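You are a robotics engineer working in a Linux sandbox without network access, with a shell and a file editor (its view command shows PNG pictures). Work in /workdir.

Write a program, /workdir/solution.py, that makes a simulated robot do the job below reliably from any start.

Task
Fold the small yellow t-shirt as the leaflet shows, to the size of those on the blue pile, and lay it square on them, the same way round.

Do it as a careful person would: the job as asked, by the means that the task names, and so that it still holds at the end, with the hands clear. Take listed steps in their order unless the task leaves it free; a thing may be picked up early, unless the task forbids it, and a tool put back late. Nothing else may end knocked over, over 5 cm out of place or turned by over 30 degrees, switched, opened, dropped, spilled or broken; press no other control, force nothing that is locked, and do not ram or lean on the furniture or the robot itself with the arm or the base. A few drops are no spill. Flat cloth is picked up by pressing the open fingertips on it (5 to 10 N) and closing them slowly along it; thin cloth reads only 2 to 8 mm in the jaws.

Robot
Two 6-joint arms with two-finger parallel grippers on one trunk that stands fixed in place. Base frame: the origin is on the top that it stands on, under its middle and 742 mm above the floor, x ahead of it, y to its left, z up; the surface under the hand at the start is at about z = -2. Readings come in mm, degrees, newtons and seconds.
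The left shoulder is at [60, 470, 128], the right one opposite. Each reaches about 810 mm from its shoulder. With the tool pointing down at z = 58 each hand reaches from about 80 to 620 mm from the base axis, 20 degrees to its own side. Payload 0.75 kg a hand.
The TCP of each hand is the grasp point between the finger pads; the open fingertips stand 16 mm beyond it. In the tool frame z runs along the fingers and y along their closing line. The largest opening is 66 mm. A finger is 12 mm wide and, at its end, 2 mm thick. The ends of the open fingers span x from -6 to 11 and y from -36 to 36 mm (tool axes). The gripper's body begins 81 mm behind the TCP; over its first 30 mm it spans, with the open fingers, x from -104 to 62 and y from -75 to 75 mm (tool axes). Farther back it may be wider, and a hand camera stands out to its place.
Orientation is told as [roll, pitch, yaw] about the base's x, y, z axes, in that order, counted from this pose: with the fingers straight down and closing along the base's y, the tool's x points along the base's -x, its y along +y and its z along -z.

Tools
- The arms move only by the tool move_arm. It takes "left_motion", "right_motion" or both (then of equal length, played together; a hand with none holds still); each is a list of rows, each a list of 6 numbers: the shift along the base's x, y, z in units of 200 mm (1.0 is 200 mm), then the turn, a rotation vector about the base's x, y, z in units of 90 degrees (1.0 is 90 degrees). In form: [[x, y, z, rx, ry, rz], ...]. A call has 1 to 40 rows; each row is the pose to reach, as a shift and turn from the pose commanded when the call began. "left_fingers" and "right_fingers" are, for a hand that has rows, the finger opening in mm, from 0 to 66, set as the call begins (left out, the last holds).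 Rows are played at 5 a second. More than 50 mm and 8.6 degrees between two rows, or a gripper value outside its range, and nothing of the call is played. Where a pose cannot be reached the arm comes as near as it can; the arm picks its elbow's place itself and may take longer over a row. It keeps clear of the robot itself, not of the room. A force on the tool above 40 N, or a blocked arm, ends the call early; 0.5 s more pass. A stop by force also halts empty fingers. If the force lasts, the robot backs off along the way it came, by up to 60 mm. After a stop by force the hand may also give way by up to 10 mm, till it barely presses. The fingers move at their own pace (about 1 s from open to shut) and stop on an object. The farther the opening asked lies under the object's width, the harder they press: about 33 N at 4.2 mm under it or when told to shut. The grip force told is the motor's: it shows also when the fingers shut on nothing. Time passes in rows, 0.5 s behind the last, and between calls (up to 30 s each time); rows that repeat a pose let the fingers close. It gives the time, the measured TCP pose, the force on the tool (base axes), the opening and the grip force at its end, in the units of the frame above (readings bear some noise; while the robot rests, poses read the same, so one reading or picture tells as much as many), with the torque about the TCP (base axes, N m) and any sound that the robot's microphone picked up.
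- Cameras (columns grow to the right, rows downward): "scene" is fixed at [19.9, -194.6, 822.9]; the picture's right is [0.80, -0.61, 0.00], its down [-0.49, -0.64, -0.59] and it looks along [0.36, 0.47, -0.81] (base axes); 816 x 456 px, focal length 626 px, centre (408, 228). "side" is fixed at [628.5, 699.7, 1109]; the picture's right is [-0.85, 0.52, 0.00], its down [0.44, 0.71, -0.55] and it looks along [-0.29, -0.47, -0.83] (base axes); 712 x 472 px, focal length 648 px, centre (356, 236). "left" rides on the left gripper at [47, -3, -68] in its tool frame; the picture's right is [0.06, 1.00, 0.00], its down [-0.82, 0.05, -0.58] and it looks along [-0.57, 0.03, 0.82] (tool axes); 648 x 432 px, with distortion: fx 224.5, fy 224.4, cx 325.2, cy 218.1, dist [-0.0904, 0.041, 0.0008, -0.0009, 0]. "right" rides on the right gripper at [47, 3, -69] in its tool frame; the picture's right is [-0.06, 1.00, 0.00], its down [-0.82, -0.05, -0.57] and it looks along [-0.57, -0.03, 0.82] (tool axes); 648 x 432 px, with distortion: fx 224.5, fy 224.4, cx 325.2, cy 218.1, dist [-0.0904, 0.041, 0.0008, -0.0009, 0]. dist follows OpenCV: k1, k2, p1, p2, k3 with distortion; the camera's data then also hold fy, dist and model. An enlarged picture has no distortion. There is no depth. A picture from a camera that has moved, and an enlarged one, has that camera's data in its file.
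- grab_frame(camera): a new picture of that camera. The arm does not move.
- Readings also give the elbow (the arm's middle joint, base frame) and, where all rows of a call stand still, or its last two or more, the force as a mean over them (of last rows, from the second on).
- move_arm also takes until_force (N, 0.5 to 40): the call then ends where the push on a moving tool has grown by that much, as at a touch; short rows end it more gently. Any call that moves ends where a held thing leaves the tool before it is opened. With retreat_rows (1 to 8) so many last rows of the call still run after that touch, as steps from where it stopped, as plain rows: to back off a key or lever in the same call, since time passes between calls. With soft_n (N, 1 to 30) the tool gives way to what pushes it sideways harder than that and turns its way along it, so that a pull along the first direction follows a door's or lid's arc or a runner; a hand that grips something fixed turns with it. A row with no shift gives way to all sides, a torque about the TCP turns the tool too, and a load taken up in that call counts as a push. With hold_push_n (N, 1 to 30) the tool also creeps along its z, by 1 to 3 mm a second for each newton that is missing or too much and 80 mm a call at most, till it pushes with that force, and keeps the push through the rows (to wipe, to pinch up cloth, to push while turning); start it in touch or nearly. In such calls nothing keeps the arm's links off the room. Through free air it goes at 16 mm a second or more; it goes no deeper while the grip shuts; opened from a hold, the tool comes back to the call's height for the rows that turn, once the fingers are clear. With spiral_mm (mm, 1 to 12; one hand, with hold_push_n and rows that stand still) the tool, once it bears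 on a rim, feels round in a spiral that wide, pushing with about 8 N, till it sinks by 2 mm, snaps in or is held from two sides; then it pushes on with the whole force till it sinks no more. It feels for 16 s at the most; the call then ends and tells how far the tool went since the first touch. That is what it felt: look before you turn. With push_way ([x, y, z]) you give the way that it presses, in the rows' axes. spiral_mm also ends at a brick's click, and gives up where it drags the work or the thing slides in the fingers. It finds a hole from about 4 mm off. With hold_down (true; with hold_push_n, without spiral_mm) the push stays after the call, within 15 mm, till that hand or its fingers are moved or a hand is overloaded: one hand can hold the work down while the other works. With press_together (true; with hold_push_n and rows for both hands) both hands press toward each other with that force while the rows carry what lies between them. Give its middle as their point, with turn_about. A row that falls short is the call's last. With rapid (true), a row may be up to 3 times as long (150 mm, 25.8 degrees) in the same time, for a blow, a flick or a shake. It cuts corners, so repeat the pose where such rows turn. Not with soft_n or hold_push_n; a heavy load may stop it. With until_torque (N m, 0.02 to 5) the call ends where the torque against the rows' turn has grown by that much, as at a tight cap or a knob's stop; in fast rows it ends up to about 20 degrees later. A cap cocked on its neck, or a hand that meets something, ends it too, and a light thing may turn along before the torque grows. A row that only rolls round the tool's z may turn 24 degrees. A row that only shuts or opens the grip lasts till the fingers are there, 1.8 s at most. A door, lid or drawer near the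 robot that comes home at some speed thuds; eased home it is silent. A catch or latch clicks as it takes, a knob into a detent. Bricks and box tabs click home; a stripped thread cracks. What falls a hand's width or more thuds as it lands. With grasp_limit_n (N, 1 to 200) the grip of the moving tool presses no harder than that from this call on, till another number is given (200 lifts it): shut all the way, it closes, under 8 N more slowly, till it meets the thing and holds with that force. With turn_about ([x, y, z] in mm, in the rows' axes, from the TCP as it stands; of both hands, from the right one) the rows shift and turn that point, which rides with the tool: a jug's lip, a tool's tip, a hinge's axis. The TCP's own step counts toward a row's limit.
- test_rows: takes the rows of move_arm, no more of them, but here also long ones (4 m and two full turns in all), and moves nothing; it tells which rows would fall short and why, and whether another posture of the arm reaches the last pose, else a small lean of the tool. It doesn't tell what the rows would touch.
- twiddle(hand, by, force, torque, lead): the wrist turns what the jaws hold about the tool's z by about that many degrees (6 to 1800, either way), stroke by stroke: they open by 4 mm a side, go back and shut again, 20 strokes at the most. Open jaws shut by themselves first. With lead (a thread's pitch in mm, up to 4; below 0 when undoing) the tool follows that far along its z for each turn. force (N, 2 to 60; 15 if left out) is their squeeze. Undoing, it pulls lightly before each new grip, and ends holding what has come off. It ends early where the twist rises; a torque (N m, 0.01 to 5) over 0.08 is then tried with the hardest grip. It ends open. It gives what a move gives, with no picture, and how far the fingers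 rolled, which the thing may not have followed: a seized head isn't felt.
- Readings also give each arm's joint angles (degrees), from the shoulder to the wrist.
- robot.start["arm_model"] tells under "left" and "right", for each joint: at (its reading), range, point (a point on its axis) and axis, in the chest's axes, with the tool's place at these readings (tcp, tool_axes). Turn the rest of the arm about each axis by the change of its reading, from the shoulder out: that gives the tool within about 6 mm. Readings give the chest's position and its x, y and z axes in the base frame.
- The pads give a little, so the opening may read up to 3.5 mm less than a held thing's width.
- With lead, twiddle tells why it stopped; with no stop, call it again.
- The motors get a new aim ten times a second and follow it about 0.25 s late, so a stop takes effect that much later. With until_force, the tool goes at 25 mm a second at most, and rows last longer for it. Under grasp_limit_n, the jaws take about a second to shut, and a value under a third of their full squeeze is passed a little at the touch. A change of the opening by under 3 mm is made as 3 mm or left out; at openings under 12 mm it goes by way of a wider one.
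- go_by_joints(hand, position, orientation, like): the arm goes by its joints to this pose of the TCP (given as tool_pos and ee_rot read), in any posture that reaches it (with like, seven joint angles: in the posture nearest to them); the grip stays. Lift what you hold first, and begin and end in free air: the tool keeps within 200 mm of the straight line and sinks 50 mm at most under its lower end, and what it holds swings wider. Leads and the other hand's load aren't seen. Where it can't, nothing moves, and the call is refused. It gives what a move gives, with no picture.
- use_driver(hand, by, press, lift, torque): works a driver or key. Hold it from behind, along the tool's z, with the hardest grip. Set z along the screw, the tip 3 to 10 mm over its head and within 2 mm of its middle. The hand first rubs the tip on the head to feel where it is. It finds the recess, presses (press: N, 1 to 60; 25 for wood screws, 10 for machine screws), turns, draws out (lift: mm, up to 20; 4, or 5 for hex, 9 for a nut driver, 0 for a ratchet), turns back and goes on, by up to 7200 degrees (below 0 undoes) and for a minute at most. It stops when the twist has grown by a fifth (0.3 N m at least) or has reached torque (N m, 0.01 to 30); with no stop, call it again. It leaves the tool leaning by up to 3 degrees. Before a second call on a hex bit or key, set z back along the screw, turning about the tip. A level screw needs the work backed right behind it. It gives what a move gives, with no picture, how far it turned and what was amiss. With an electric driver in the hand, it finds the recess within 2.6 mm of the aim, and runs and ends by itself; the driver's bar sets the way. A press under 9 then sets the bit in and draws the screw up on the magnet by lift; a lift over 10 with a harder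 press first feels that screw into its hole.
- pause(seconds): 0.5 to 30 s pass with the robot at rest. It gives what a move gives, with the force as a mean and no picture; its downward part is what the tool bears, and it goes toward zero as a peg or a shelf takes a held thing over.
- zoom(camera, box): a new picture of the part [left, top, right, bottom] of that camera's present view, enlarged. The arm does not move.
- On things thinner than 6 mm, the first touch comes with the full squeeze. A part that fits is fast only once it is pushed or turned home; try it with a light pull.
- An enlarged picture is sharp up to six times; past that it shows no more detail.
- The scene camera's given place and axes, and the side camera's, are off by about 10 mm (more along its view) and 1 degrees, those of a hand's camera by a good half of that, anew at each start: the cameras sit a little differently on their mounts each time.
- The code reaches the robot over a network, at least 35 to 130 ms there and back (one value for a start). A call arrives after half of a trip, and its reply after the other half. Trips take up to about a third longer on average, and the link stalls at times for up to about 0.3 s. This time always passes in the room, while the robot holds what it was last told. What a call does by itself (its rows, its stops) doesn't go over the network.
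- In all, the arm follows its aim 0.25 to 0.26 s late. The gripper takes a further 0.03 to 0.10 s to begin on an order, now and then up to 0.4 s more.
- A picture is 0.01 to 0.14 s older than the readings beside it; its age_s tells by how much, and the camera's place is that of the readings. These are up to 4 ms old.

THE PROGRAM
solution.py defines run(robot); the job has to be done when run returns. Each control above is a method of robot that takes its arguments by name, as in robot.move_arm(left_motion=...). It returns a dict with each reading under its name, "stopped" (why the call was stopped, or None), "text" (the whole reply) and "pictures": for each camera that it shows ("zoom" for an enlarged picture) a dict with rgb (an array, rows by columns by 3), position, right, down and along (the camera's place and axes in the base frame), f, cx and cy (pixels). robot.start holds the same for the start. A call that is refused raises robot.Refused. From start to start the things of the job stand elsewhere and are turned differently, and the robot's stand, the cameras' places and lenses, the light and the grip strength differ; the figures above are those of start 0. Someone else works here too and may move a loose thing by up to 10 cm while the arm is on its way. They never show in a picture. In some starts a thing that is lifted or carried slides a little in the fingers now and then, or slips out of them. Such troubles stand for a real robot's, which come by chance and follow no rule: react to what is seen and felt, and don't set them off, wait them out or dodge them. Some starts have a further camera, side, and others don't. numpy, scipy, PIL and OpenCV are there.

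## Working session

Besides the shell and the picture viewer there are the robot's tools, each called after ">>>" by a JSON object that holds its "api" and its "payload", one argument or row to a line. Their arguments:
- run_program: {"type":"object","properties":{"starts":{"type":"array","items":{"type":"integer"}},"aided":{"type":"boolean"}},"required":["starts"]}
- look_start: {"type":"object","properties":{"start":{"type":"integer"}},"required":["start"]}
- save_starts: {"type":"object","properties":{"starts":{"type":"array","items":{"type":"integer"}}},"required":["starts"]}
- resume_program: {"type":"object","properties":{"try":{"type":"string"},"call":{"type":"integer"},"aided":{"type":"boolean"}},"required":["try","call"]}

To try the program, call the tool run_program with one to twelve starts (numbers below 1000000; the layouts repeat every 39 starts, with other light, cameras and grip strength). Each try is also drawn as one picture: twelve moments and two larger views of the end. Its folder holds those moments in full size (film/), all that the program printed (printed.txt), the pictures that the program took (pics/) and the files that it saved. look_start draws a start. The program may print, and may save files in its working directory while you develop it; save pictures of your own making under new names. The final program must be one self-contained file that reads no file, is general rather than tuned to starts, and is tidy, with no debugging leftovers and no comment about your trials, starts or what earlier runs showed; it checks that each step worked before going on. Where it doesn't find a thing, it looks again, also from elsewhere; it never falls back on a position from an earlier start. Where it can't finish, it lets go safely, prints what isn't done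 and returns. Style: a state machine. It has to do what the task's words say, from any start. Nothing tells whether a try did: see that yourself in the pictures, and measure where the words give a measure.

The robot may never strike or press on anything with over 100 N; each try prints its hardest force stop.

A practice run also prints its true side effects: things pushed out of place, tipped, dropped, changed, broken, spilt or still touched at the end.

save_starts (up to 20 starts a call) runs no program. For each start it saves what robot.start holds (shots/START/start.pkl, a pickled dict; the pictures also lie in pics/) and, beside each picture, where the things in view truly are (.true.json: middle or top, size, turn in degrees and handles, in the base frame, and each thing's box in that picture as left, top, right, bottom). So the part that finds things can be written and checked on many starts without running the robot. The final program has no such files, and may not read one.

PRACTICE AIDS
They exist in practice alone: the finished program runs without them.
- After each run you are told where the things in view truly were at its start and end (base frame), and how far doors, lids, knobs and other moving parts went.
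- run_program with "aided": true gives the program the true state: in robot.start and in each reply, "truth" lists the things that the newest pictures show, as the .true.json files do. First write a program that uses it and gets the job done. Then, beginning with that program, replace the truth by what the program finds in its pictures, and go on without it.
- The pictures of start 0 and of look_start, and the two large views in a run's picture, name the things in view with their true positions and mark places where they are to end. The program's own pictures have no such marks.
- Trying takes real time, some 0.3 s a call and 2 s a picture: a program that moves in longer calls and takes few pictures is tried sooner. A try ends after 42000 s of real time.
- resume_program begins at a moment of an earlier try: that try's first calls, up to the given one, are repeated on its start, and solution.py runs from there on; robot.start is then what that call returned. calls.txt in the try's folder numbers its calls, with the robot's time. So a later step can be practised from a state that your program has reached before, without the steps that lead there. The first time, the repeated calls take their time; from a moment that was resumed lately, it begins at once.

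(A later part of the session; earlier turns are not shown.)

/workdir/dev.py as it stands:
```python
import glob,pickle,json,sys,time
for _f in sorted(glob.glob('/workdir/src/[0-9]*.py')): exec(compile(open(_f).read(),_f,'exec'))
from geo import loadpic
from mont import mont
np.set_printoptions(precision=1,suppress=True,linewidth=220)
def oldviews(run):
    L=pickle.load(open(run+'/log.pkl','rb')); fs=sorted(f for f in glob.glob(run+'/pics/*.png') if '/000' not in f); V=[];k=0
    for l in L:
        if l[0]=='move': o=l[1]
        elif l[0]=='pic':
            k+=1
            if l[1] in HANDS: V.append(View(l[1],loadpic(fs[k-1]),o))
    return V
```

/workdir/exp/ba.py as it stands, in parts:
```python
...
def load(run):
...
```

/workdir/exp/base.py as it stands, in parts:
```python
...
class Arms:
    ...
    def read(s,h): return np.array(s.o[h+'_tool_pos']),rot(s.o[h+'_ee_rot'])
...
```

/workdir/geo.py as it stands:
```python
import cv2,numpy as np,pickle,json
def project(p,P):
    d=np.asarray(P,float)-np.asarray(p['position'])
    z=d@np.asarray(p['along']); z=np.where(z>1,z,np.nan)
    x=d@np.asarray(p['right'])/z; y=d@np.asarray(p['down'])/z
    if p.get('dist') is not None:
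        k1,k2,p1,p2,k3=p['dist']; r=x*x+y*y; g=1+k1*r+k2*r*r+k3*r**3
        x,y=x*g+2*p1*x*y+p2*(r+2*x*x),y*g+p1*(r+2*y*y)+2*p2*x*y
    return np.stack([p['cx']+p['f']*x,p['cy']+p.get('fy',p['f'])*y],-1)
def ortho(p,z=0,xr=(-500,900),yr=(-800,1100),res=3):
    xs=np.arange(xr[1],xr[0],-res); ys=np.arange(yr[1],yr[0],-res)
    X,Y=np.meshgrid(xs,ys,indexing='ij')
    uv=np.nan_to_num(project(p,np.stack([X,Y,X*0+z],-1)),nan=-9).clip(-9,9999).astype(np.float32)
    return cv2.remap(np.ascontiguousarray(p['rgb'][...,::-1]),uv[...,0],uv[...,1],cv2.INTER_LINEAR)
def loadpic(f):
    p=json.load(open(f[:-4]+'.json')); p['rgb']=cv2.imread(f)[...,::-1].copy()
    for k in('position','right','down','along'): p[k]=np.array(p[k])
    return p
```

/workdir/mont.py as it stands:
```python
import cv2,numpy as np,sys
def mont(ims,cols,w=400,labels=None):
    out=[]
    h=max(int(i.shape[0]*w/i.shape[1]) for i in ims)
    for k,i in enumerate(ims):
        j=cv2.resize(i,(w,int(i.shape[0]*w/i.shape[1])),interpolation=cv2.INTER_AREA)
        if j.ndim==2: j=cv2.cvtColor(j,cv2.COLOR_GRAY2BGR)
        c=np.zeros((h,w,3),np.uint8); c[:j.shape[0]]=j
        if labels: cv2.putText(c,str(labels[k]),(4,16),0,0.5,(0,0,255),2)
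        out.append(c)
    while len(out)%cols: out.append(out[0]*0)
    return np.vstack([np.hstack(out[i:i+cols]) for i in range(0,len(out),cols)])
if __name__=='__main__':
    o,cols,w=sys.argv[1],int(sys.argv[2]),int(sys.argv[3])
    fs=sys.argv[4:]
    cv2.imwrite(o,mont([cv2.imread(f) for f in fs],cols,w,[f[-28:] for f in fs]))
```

```bash
cd /workdir; python3 mont.py v/a.jpg 6 330 runs/006_start{660,703,806,847}/o*.png; tail -n +26 runs/006_start806/notes.txt | cut -c1-220; tail -22 runs/006_start559/notes.txt | head -8
```

```text
yc 104.0 far 465
#25 22.3s/46 rows 7 l:[345 358  37] F[ 0.8 -0.1  0. ] w65.9/0 r:[ 338 -421   34] F[0.5 0.3 1.1] w65.9/0 
#26 23.8s/48 rows 4 l:[346 358  -7] F[-2.6  1.5 13.6] w65.9/0 r:[ 336 -422   -7] F[-3.7  0.1 16.6] w65.9/0 
table {'left': np.float64(-7.423317106173386), 'right': np.float64(-7.133997790074943)}
#27 24.9s/49 rows 2 l:[341 359  97] F[ 1.1  0.1 -0.9] w65.9/0 r:[ 331 -423   94] F[-0.5  0.3 -1.4] w65.9/0 
#28 26.7s/50 rows 6 l:[270 231 355] F[-1.5  2.9 -2.2] w65.9/0 r:[250 -76 348] F[-2.3 -3.8 -4.6] w65.9/0 
#29 pic left
#30 pic right
  truth own [[263, 6, -5], [318, 36, -6], [348, -31, -7], [267, 144, -6]] neck [359.0, 66.0, -6.0] open 0.22 top 57.0 {}
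plan cost 0.13 cpu 0.02 {'left': array([-58.7,  32.4,  93.9,   0. ,  53.7,  21.2])}
#31 29.3s/56 rows 7 l:[273 119  34] F[-0.1  0.   1.2] w45.0/0 r:[ 310 -401  262] F[3.1 0.6 1.2] w65.9/0 
#32 30.5s/71 rows 3 l:[276 114  -1] F[-1.9  2.1 12.7] w44.6/0 
miss {'left': array([ 1.8, -2.6,  5.8])}
#33 32.8s/118 rows 1 l:[278 113  -2] F[ 1.   0.6 12.4] w6.8/12 
#34 36.3s/191 rows 14 l:[256  30 490] F[ 1.3 -0.1 -2.1] w6.1/10 
#35 pic scene
  truth own [[230, -32, 379], [261, -80, 295], [325, -24, 161], [213, 24, 351]] neck [278.0, -36.0, 259.0] open 0.1 top 517.0 {}
#36 39.5s/253 rows 12 l:[259 264 298] F[ 1.6 -3.1  0.7] w5.3/20 
#37 41.4s/277 rows 6 r:[245  12 243] F[-2.4 -4.8 -4. ] w65.9/0 
#38 pic right
  truth own [[243, 208, 162], [304, 195, 66], [294, 232, -7], [202, 262, 147]] neck [274.0, 234.0, 48.0] open 0.1 top 310.0 {}
plan cost 0.61 cpu 0.0 {'right': array([ 71.2,  75.9,  24.5,   9.9,  36.3, -14.1])}
#39 43.6s/302 rows 6 r:[278 240  30] F[-0.6 -2.8  1.8] w45.0/0 
#40 44.9s/318 rows 3 r:[278 245  -1] F[-2.4 -4.4 10.5] w44.6/0 
miss {'right': array([1.8, 3. , 4.3])}
#41 50.5s/380 rows 1 r:[289 243  -1] F[3.4 0.6 9.6] w6.3/4 
#42 51.8s/395 rows 3 r:[275 235  32] F[ 0.1 -0.3 -1.3] w3.0/21 
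#43 54.6s/430 rows 10 l:[204 216 405] F[-1.2  1.5 -4.1] w5.3/19 r:[207   3 387] F[-0.4  1.5 -3.1] w3.0/20 
#44 55.7s/441 rows 24 l:[205 217 405] F[-0.5  1.  -3.1] w5.3/20 r:[207  -1 392] F[-0.8 -4.9 -5.3] w3.0/20 stopped in row 2 (right hand): the force on the tool changed by as much as was asked; the commanded pose now lies 
   !! stopped in row 2 (right hand): the force on the tool changed by as much as was asked; the commanded pose now lies on the row's line, as far along as the tool got
gap 229.4642274633924 pull -2.9499999999999873 stopped in row 2 (right hand): the force on the tool changed by as much as was asked; the commanded pose now lies on the row's line, as far along as the tool got
#45 56.9s/458 rows 25 l:[205 218 403] F[-1.   1.  -3.8] w5.3/20 r:[207  -2 389] F[-0.9 -4.3 -5. ] w3.0/20 stopped in row 2 (right hand): the force on the tool changed by as much as was asked; the commanded pose now lies 
   !! stopped in row 2 (right hand): the force on the tool changed by as much as was asked; the commanded pose now lies on the row's line, as far along as the tool got
gap 231.2385043180486 pull -2.6809737195029144 stopped in row 2 (right hand): the force on the tool changed by as much as was asked; the commanded pose now lies on the row's line, as far along as the tool got
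#46 pic scene
#47 pic side
  truth own [[175, 147, 282], [263, 21, 303], [211, -9, 381], [167, 223, 252]] neck [179.0, 100.0, 184.0] open 0.15 top 417.0 {}
#48 61.7s/520 rows 18 l:[404 217   7] F[-3.5  1.7  3.6] w5.3/20 r:[403 -12   1] F[-2.6 -4.3  0.5] w3.0/20 
LAID {'left': array([398. , 221.2,   6.6]), 'right': array([399.3, -16.2,   2.2])}
#49 63.0s/558 rows 1 l:[405 216   6] F[-2.2  1.   0.8] w40.3/0 r:[405 -11   1] F[-3.9 -2.5  0.2] w40.1/0 
#50 64.3s/578 rows 3 l:[405 216  59] F[-0.3 -0.9 -2.2] w40.3/0 r:[404 -25  44] F[-0.2 -0.2 -1.7] w40.1/0 
#51 66.7s/584 rows 9 l:[273 225 345] F[ 0.1  0.  -0.6] w65.9/0 r:[246 -75 352] F[-2.1 -4.6 -4.9] w65.9/0 
#52 pic left
#53 pic right
  truth own [[278, 145, 17], [366, 5, -3], [401, -20, -6], [255, 237, -2]] neck [202.0, 92.0, -6.0] open 0.33 top 49.0 {}
inside [61.9 21.   3.5  4.5]
pair 2 3
plan cost 0.04 cpu 0.07 {'left': array([-50.9,  26.3, 104.7,   2.3,  58.8,  10. ]), 'right': array([ 54.9,  64.5,  35.3,   0. ,  80.2, 117.2])}
#54 70.8s/589 rows 14 l:[275 217  34] F[0.7 0.  0.6] w40.1/0 r:[389   0  32] F[-0.2  1.2  1.6] w40.1/0 
#55 72.0s/596 rows 3 l:[274 217  -6] F[-0.2 -0.3  7.8] w39.9/0 r:[394   4  -6] F[ 1.5  2.1 16.6] w40.9/2 
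miss {'left': array([-1.1,  1. ,  1.6]), 'right': array([1.1, 1.9, 1.5])}
#56 77.7s/671 rows 1 l:[274 217  -6] F[-0.4  0.6  8.5] w4.2/6 r:[393   5  -6] F[-2.  -0.7 13.5] w4.0/20 
#57 80.0s/712 rows 8 l:[169 203 329] F[-0.9  1.4 -1.8] w4.0/6 r:[173   6 316] F[1.7 6.1 4.1] w3.6/20 
#58 86.4s/784 rows 26 l:[169 334 332] F[-0.6 -1.  -1.9] w4.0/6 r:[ 170 -127  325] F[-1.2 -0.6 -2.4] w3.6/20 stopped in row 24 (left hand): the force on the tool changed by as much as was asked; the commanded pose now lie
   !! stopped in row 24 (left hand): the force on the tool changed by as much as was asked; the commanded pose now lies on the row's line, as far along as the tool got
gap 469.89505588009143 pull 0.19999999999999893 stopped in row 24 (left hand): the force on the tool changed by as much as was asked; the commanded pose now lies on the row's line, as far along as the tool got
#59 87.7s/796 rows 5 l:[171 334 332] F[-0.4 -2.2 -0.3] w4.0/6 r:[ 170 -128  321] F[-0.9  1.2 -2.2] w3.6/20 stopped in row 3 (right hand): the force on the tool changed by as much as was asked; the commanded pose now lies
   !! stopped in row 3 (right hand): the force on the tool changed by as much as was asked; the commanded pose now lies on the row's line, as far along as the tool got
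gap 471.05833262109036 pull 1.6885226981043795 stopped in row 3 (right hand): the force on the tool changed by as much as was asked; the commanded pose now lies on the row's line, as far along as the tool got
#60 pic scene
#61 pic side
  truth own [[185, 223, 39], [168, -71, 61], [175, -158, 322], [170, 361, 331]] neck [155.0, 95.0, 259.0] open 0.13 top 351.0 {}
#62 92.1s/853 rows 16 l:[395 336   3] F[-1.6 -1.5  0.7] w4.0/6 r:[ 394 -128    7] F[-3.1 -0.5  0.5] w3.6/20 
LAID {'left': array([387.9, 339. ,   3. ]), 'right': array([ 388.8, -131.5,    7.4])}
#63 93.4s/865 rows 1 l:[398 339   3] F[-1.4  1.3  0.9] w40.1/0 r:[ 397 -130    6] F[-0.6 -2.9 -0.3] w39.7/0 
#64 94.6s/874 rows 3 l:[397 339  60] F[ 0.6 -0.7 -1.8] w40.1/0 r:[ 395 -132   55] F[ 0.7  0.1 -2.1] w39.7/0 
#65 97.1s/876 rows 9 l:[275 226 341] F[ 0.7 -0.1 -1.1] w65.9/0 r:[251 -65 336] F[-1.6 -1.  -2.6] w65.7/0 
#66 pic left
#67 pic right
  truth own [[130, 222, 0], [123, -88, 3], [394, -165, -6], [423, 297, 2]] neck [316.0, 63.0, -2.0] open 0.69 top 24.0 {}
inside [2.  1.5 7.2 3.4]
pair 0 1
plan cost 0.13 cpu 0.07 {'right': array([79.7, 38.4, 84.3, -1.7, 67.2, -8.2]), 'left': array([ -72.1,   13.3,  123.1,    0. ,   43.6, -160.8])}
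#68 100.4s/880 rows 10 l:[147 203  34] F[-0.4 -0.3  1.2] w40.1/0 r:[142 -68  37] F[0.1 0.7 1.9] w39.7/0 
#69 101.7s/886 rows 3 l:[148 196  -5] F[-0.3  1.5 11.1] w39.9/0 r:[142 -67  -6] F[1.1 1.5 1.1] w39.7/0 
miss {'left': array([ 1. , -2.9,  1.6]), 'right': array([0.3, 0.1, 3. ])}
#70 103.8s/940 rows 1 l:[148 195  -5] F[-2.   1.8 11.6] w3.6/20 r:[141 -67  -7] F[0.2 1.  3.5] w3.4/20 
#71 106.0s/983 rows 8 l:[166 218 453] F[-0.9  2.  -2.9] w3.4/20 r:[170  -3 439] F[ 0.7 -0.8 -2.4] w3.4/20 
#72 107.3s/999 rows 24 l:[167 219 454] F[ 0.7 -0.3 -3.6] w3.4/20 r:[171  -7 446] F[ 0.  -3.6 -5.3] w3.4/20 stopped in row 2 (right hand): the force on the tool changed by as much as was asked; the commanded pose now lies
   !! stopped in row 2 (right hand): the force on the tool changed by as much as was asked; the commanded pose now lies on the row's line, as far along as the tool got
gap 235.60810278984056 pull -1.6499999999999921 stopped in row 2 (right hand): the force on the tool changed by as much as was asked; the commanded pose now lies on the row's line, as far along as the tool got
#73 108.6s/1018 rows 24 l:[167 221 453] F[ 0.1  2.6 -3.2] w3.4/20 r:[172  -5 438] F[-0.3 -1.9 -4.3] w3.4/20 stopped in row 3 (right hand): the force on the tool changed by as much as was asked; the commanded pose now lie
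   !! stopped in row 3 (right hand): the force on the tool changed by as much as was asked; the commanded pose now lies on the row's line, as far along as the tool got
gap 237.1637242640586 pull -2.264781020519025 stopped in row 3 (right hand): the force on the tool changed by as much as was asked; the commanded pose now lies on the row's line, as far along as the tool got
#74 pic scene
#75 pic side
  truth own [[168, 249, 442], [171, -14, 420], [162, -27, 105], [178, 256, 121]] neck [141.0, 129.0, 46.0] open 0.15 top 468.0 {}
#76 114.5s/1103 rows 24 l:[446 218   1] F[-3.   1.3  0.3] w3.6/20 r:[441 -16   8] F[-2.8 -4.9  0.3] w3.4/20 
LAID {'left': array([440.1, 222. ,   1.2]), 'right': array([437. , -21.1,   7.5])}
#77 116.0s/1119 rows 1 l:[447 218   0] F[-3.   0.9 -0.1] w39.5/0 r:[441 -16   8] F[-3.9 -4.1 -0.1] w40.5/0 
#78 117.3s/1137 rows 3 l:[447 218  52] F[ 0.6 -0.4 -1.7] w39.5/0 r:[432 -20  52] F[ 0.  -1.3 -2.6] w40.5/0 
#79 119.8s/1144 rows 9 l:[275 223 342] F[ 0.2 -0.5 -1.1] w65.5/0 r:[250 -70 336] F[ 0.2 -0.5 -2.7] w65.9/0 
#80 pic left
#81 pic right
  truth own [[439, 249, 2], [430, -37, -2], [139, -64, -7], [160, 240, -6]] neck [63.0, 92.0, -6.0] open 0.71 top 30.0 {}
inside [ 0.  10.5  8.8  2. ]
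pair 0 1
plan cost 0.13 cpu 0.06 {'right': array([ 51.6,  65.9,  32.6,   0. ,  81.5, -35.6]), 'left': array([ -33.3,   38.2,   83.9,    0. ,   57.8, -120.4])}
#82 123.0s/1148 rows 10 l:[434 221  30] F[-0.2 -0.5  1.4] w39.5/0 r:[419 -19  38] F[1.1 1.1 0.7] w40.1/0 
#83 124.2s/1167 rows 3 l:[439 220  -6] F[-1.3  1.8 18.9] w40.5/2 r:[422 -16  -5] F[0.8 1.5 8.2] w39.7/0 
miss {'left': array([ 2.7, -1.8,  1.3]), 'right': array([ 0. , -0.9,  3.1])}
#84 129.9s/1266 rows 1 l:[439 219  -6] F[-0.9  0.1 16.3] w4.6/20 r:[423 -16  -5] F[-2.3 -2.8 10. ] w6.3/9 
#85 133.4s/1311 rows 14 l:[174 192 446] F[ 0.1  0.  -2.5] w4.2/20 r:[171  11 450] F[1.4 4.2 4.5] w4.2/5 
#86 136.3s/1344 rows 27 l:[171 236 450] F[-1.   0.3 -3.3] w4.2/20 r:[169 -33 450] F[-1.6 -2.4 -5.4] w3.6/4 stopped in row 9 (left hand): the force on the tool changed by as much as was asked; the commanded pose now lies 
   !! stopped in row 9 (left hand): the force on the tool changed by as much as was asked; the commanded pose now lies on the row's line, as far along as the tool got
gap 278.1553086123229 pull -1.349999999999993 stopped in row 9 (left hand): the force on the tool changed by as much as was asked; the commanded pose now lies on the row's line, as far along as the tool got
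#87 137.6s/1360 rows 21 l:[172 236 448] F[-0.4 -0.1 -2.7] w4.2/21 r:[169 -33 444] F[-0.9 -0.5 -4.7] w3.6/4 stopped in row 3 (right hand): the force on the tool changed by as much as was asked; the commanded pose now lies
   !! stopped in row 3 (right hand): the force on the tool changed by as much as was asked; the commanded pose now lies on the row's line, as far along as the tool got
gap 278.9739745277417 pull -0.20176527960829094 stopped in row 3 (right hand): the force on the tool changed by as much as was asked; the commanded pose now lies on the row's line, as far along as the tool got
#88 pic scene
#89 pic side
  truth own [[164, 265, 451], [173, -53, 433], [144, -66, 138], [189, 268, 157]] neck [146.0, 111.0, 82.0] open 0.13 top 474.0 {}
#90 143.5s/1445 rows 24 l:[444 238   4] F[-2.1  0.   0.6] w4.2/20 r:[443 -33   7] F[-4.6 -3.1  0.4] w3.8/4 
LAID {'left': array([437.6, 242.3,   4.3]), 'right': array([438.2, -36.6,   8.2])}
#91 144.8s/1456 rows 1 l:[445 239   4] F[-2.1  0.6  0.5] w40.3/0 r:[445 -34   7] F[-1.3 -0.2  0.5] w39.7/0 
#92 146.0s/1465 rows 3 l:[444 241  56] F[ 0.6 -0.5 -1.5] w40.3/0 r:[446 -33  76] F[-5.3 -6.7 -2. ] w39.7/0 
#93 148.5s/1468 rows 9 l:[273 226 345] F[-1.   0.1 -1.5] w65.9/0 r:[252 -65 340] F[1.6 4.9 4. ] w65.7/0 
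#94 pic left
#95 pic right
  truth own [[449, 261, 8], [456, -50, 1], [153, -106, 5], [172, 280, -3]] neck [86.0, 86.0, -6.0] open 0.8 top 23.0 {}
#96 pic scene
#97 pic side
  truth own [[449, 261, 8], [456, -50, 1], [153, -106, 5], [172, 280, -3]] neck [86.0, 86.0, -6.0] open 0.8 top 23.0 {}
#16 11.1s/18 rows 6 l:[171 187 277] F[ 1.3 -2.2  1.7] w65.9/0 r:[ 171 -188  286] F[0.6 2.9 2.9] w65.9/0 
#17 pic left
#18 pic right
#19 13.0s/21 rows 4 l:[170 262 211] F[-1.1  0.7 -0.9] w65.9/0 r:[ 170 -261  215] F[-0.3 -1.4 -1.5] w65.9/0 stopped in row 4 (right hand): the arm was blocked (upper arm on something outside); the commanded pose is now the measured one
   !! the right upper arm leant on something, up to 54 N
   !! hardest press of base, trunk or arm so far: 44 N
   !! stops so far: 1
   !! stopped in row 4 (right hand): the arm was blocked (upper arm on something outside); the commanded pose is now the measured one
```

View /workdir/v/a.jpg

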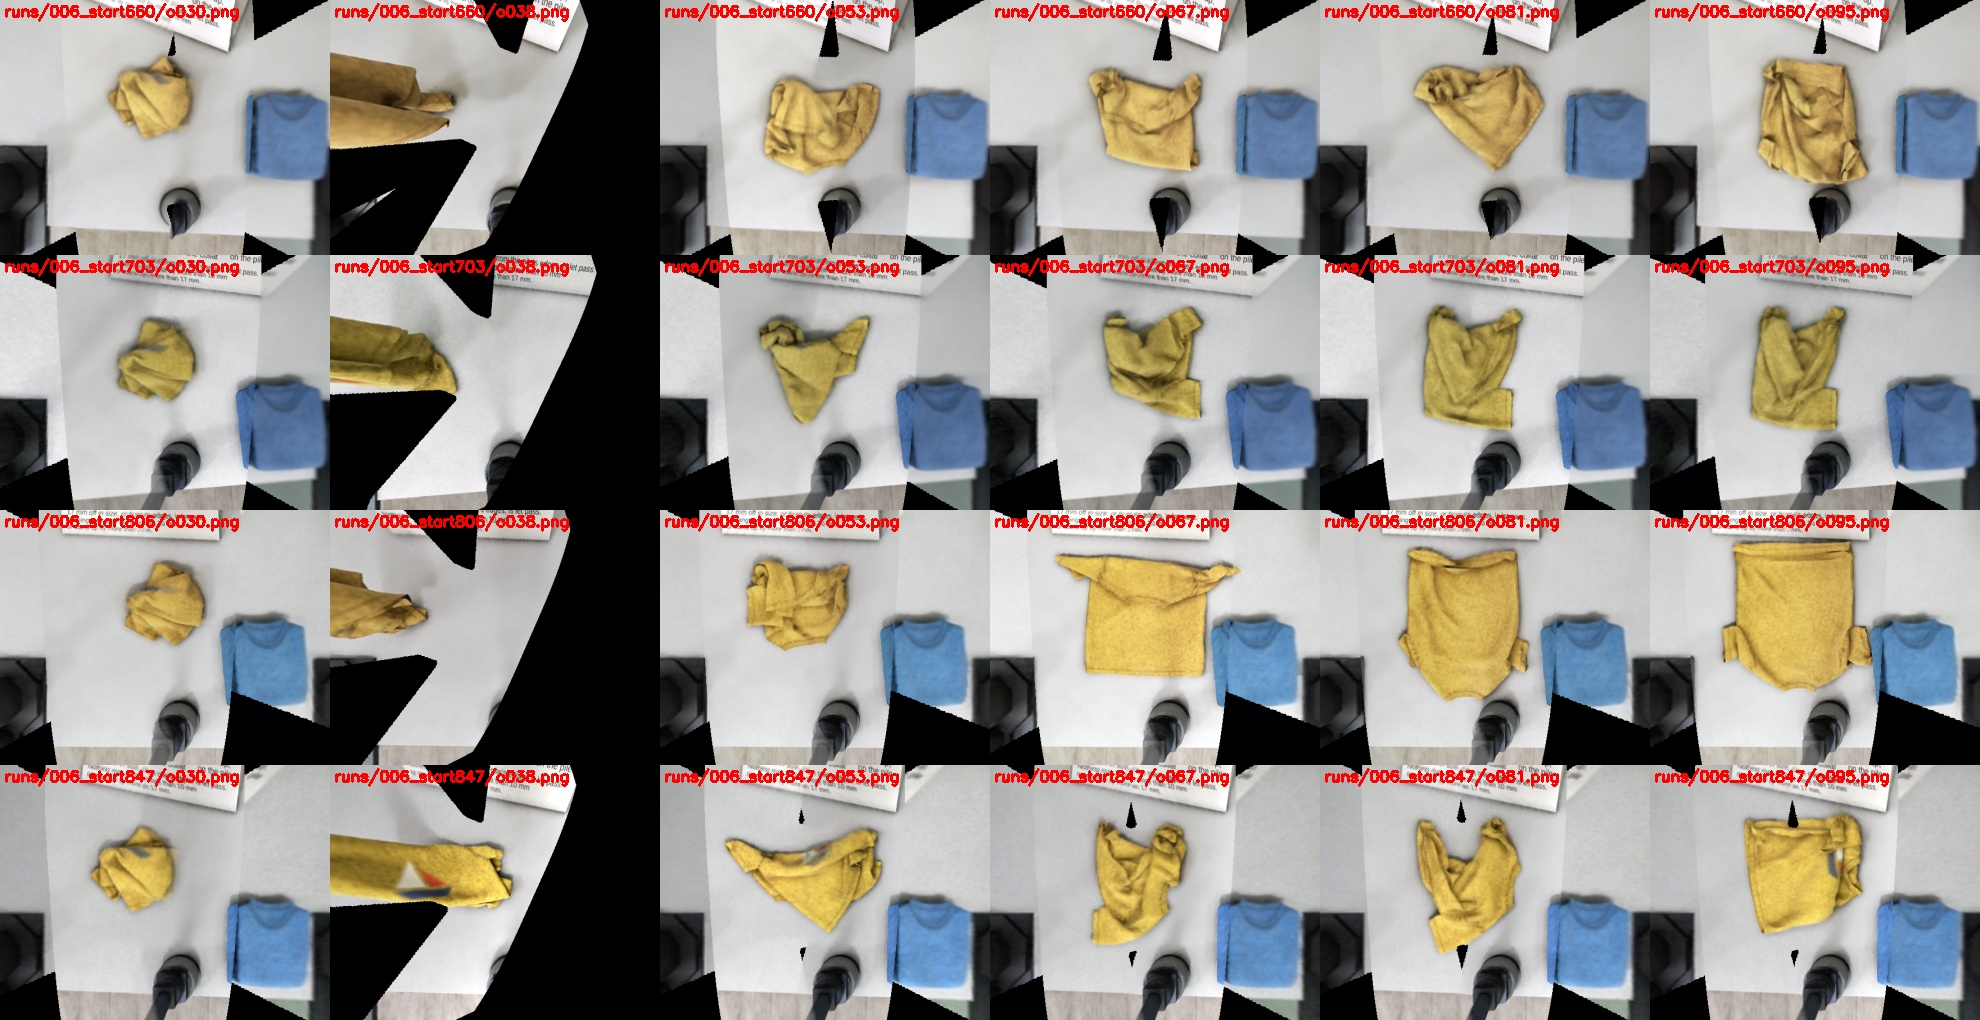

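View /workdir/runs/006_start559/film.png

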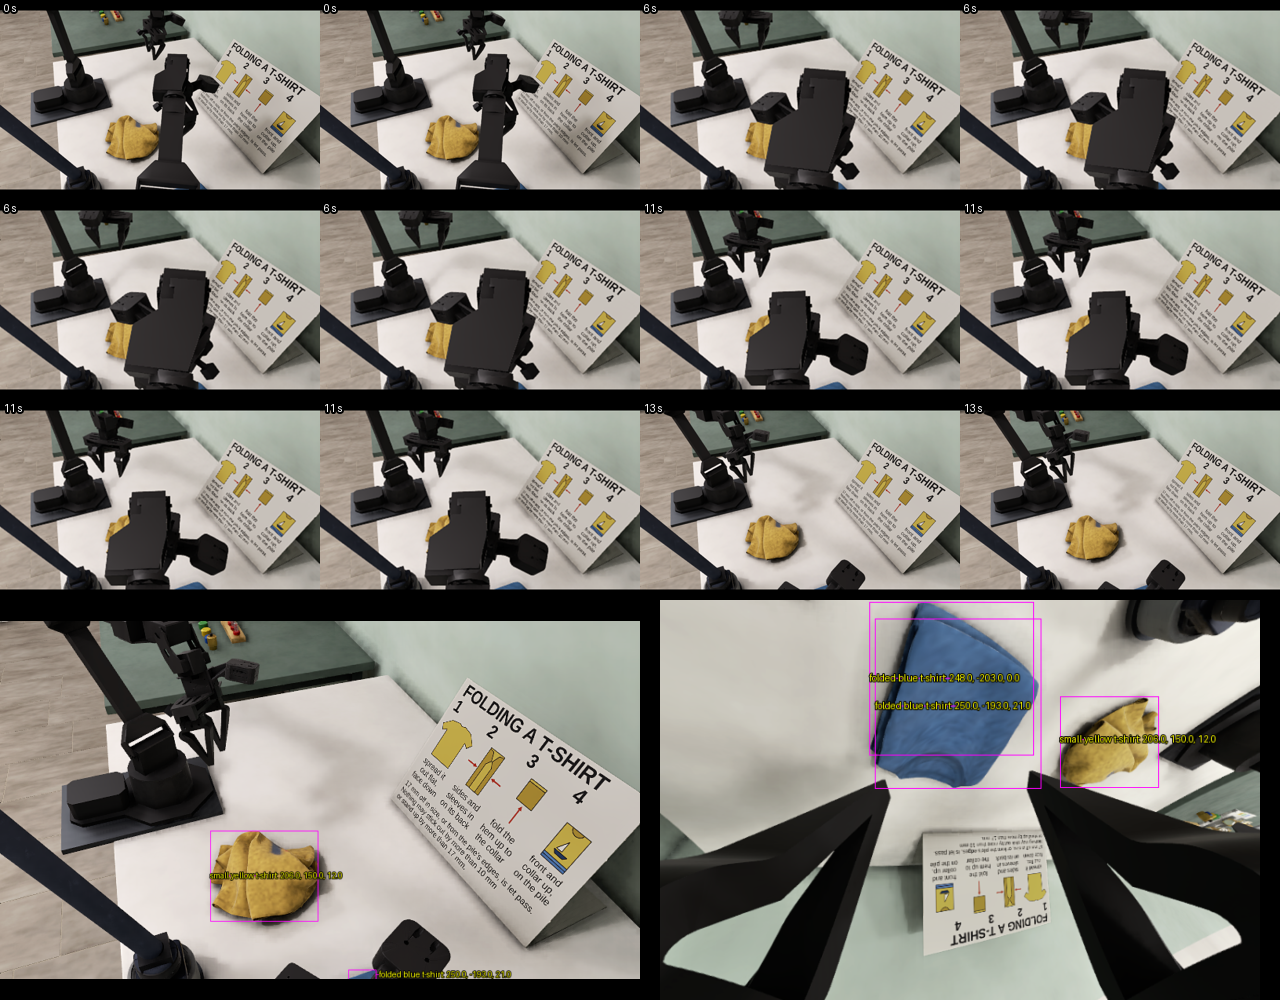

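```bash
cd /workdir && python3 mont.py v/a.jpg 3 660 runs/006_start806/o0{67,81,95}.png runs/006_start806/c0{60_scene,61_side,88_scene,89_side,96_scene,97_side}.png; python3 - <<'EOF'
exec(open('/workdir/dev.py').read())
L=pickle.load(open('runs/006_start559/log.pkl','rb')); o=L[-1][2]; print(o['right_elbow'],o['right_joint angles'])
for l in L:
    if l[0]=='move_arm': print(l[2]['right_elbow'])
E=[]
for s in range(39):
    st=pickle.load(open(f'shots/{s}/start.pkl','rb')); E.append(st['right_elbow']+st['left_elbow'])
print(np.min(E,0),np.max(E,0))
from geo import ortho
ims=[]
for s in (13,19,11,0,3,8,30,22,6,12,2,37):
    st=pickle.load(open(f'shots/{s}/start.pkl','rb')); ims.append(st['pictures']['side']['rgb'][...,::-1]); 
st=pickle.load(open(f'shots/13/start.pkl','rb')); ims[-1]=st['pictures']['scene']['rgb'][...,::-1]
cv2.imwrite('v/b.jpg',mont(ims,4,480))
EOF
```

```text
[-9.1, -598.0, 397.1] [61.7, -39.7, 0.0, 126.3, 0.7, 70.9, 36.9]
[85.0, -437.9, 431.0]
[77.0, -452.0, 432.9]
[44.2, -497.1, 431.9]
[67.1, -457.9, 434.0]
[65.0, -452.0, 432.9]
[52.1, -492.0, 433.1]
[-9.1, -598.0, 397.1]
[ -13.1 -499.9  302.    34.   257.   321. ] [ 196.  -244.   434.   166.   479.1  434. ]
```

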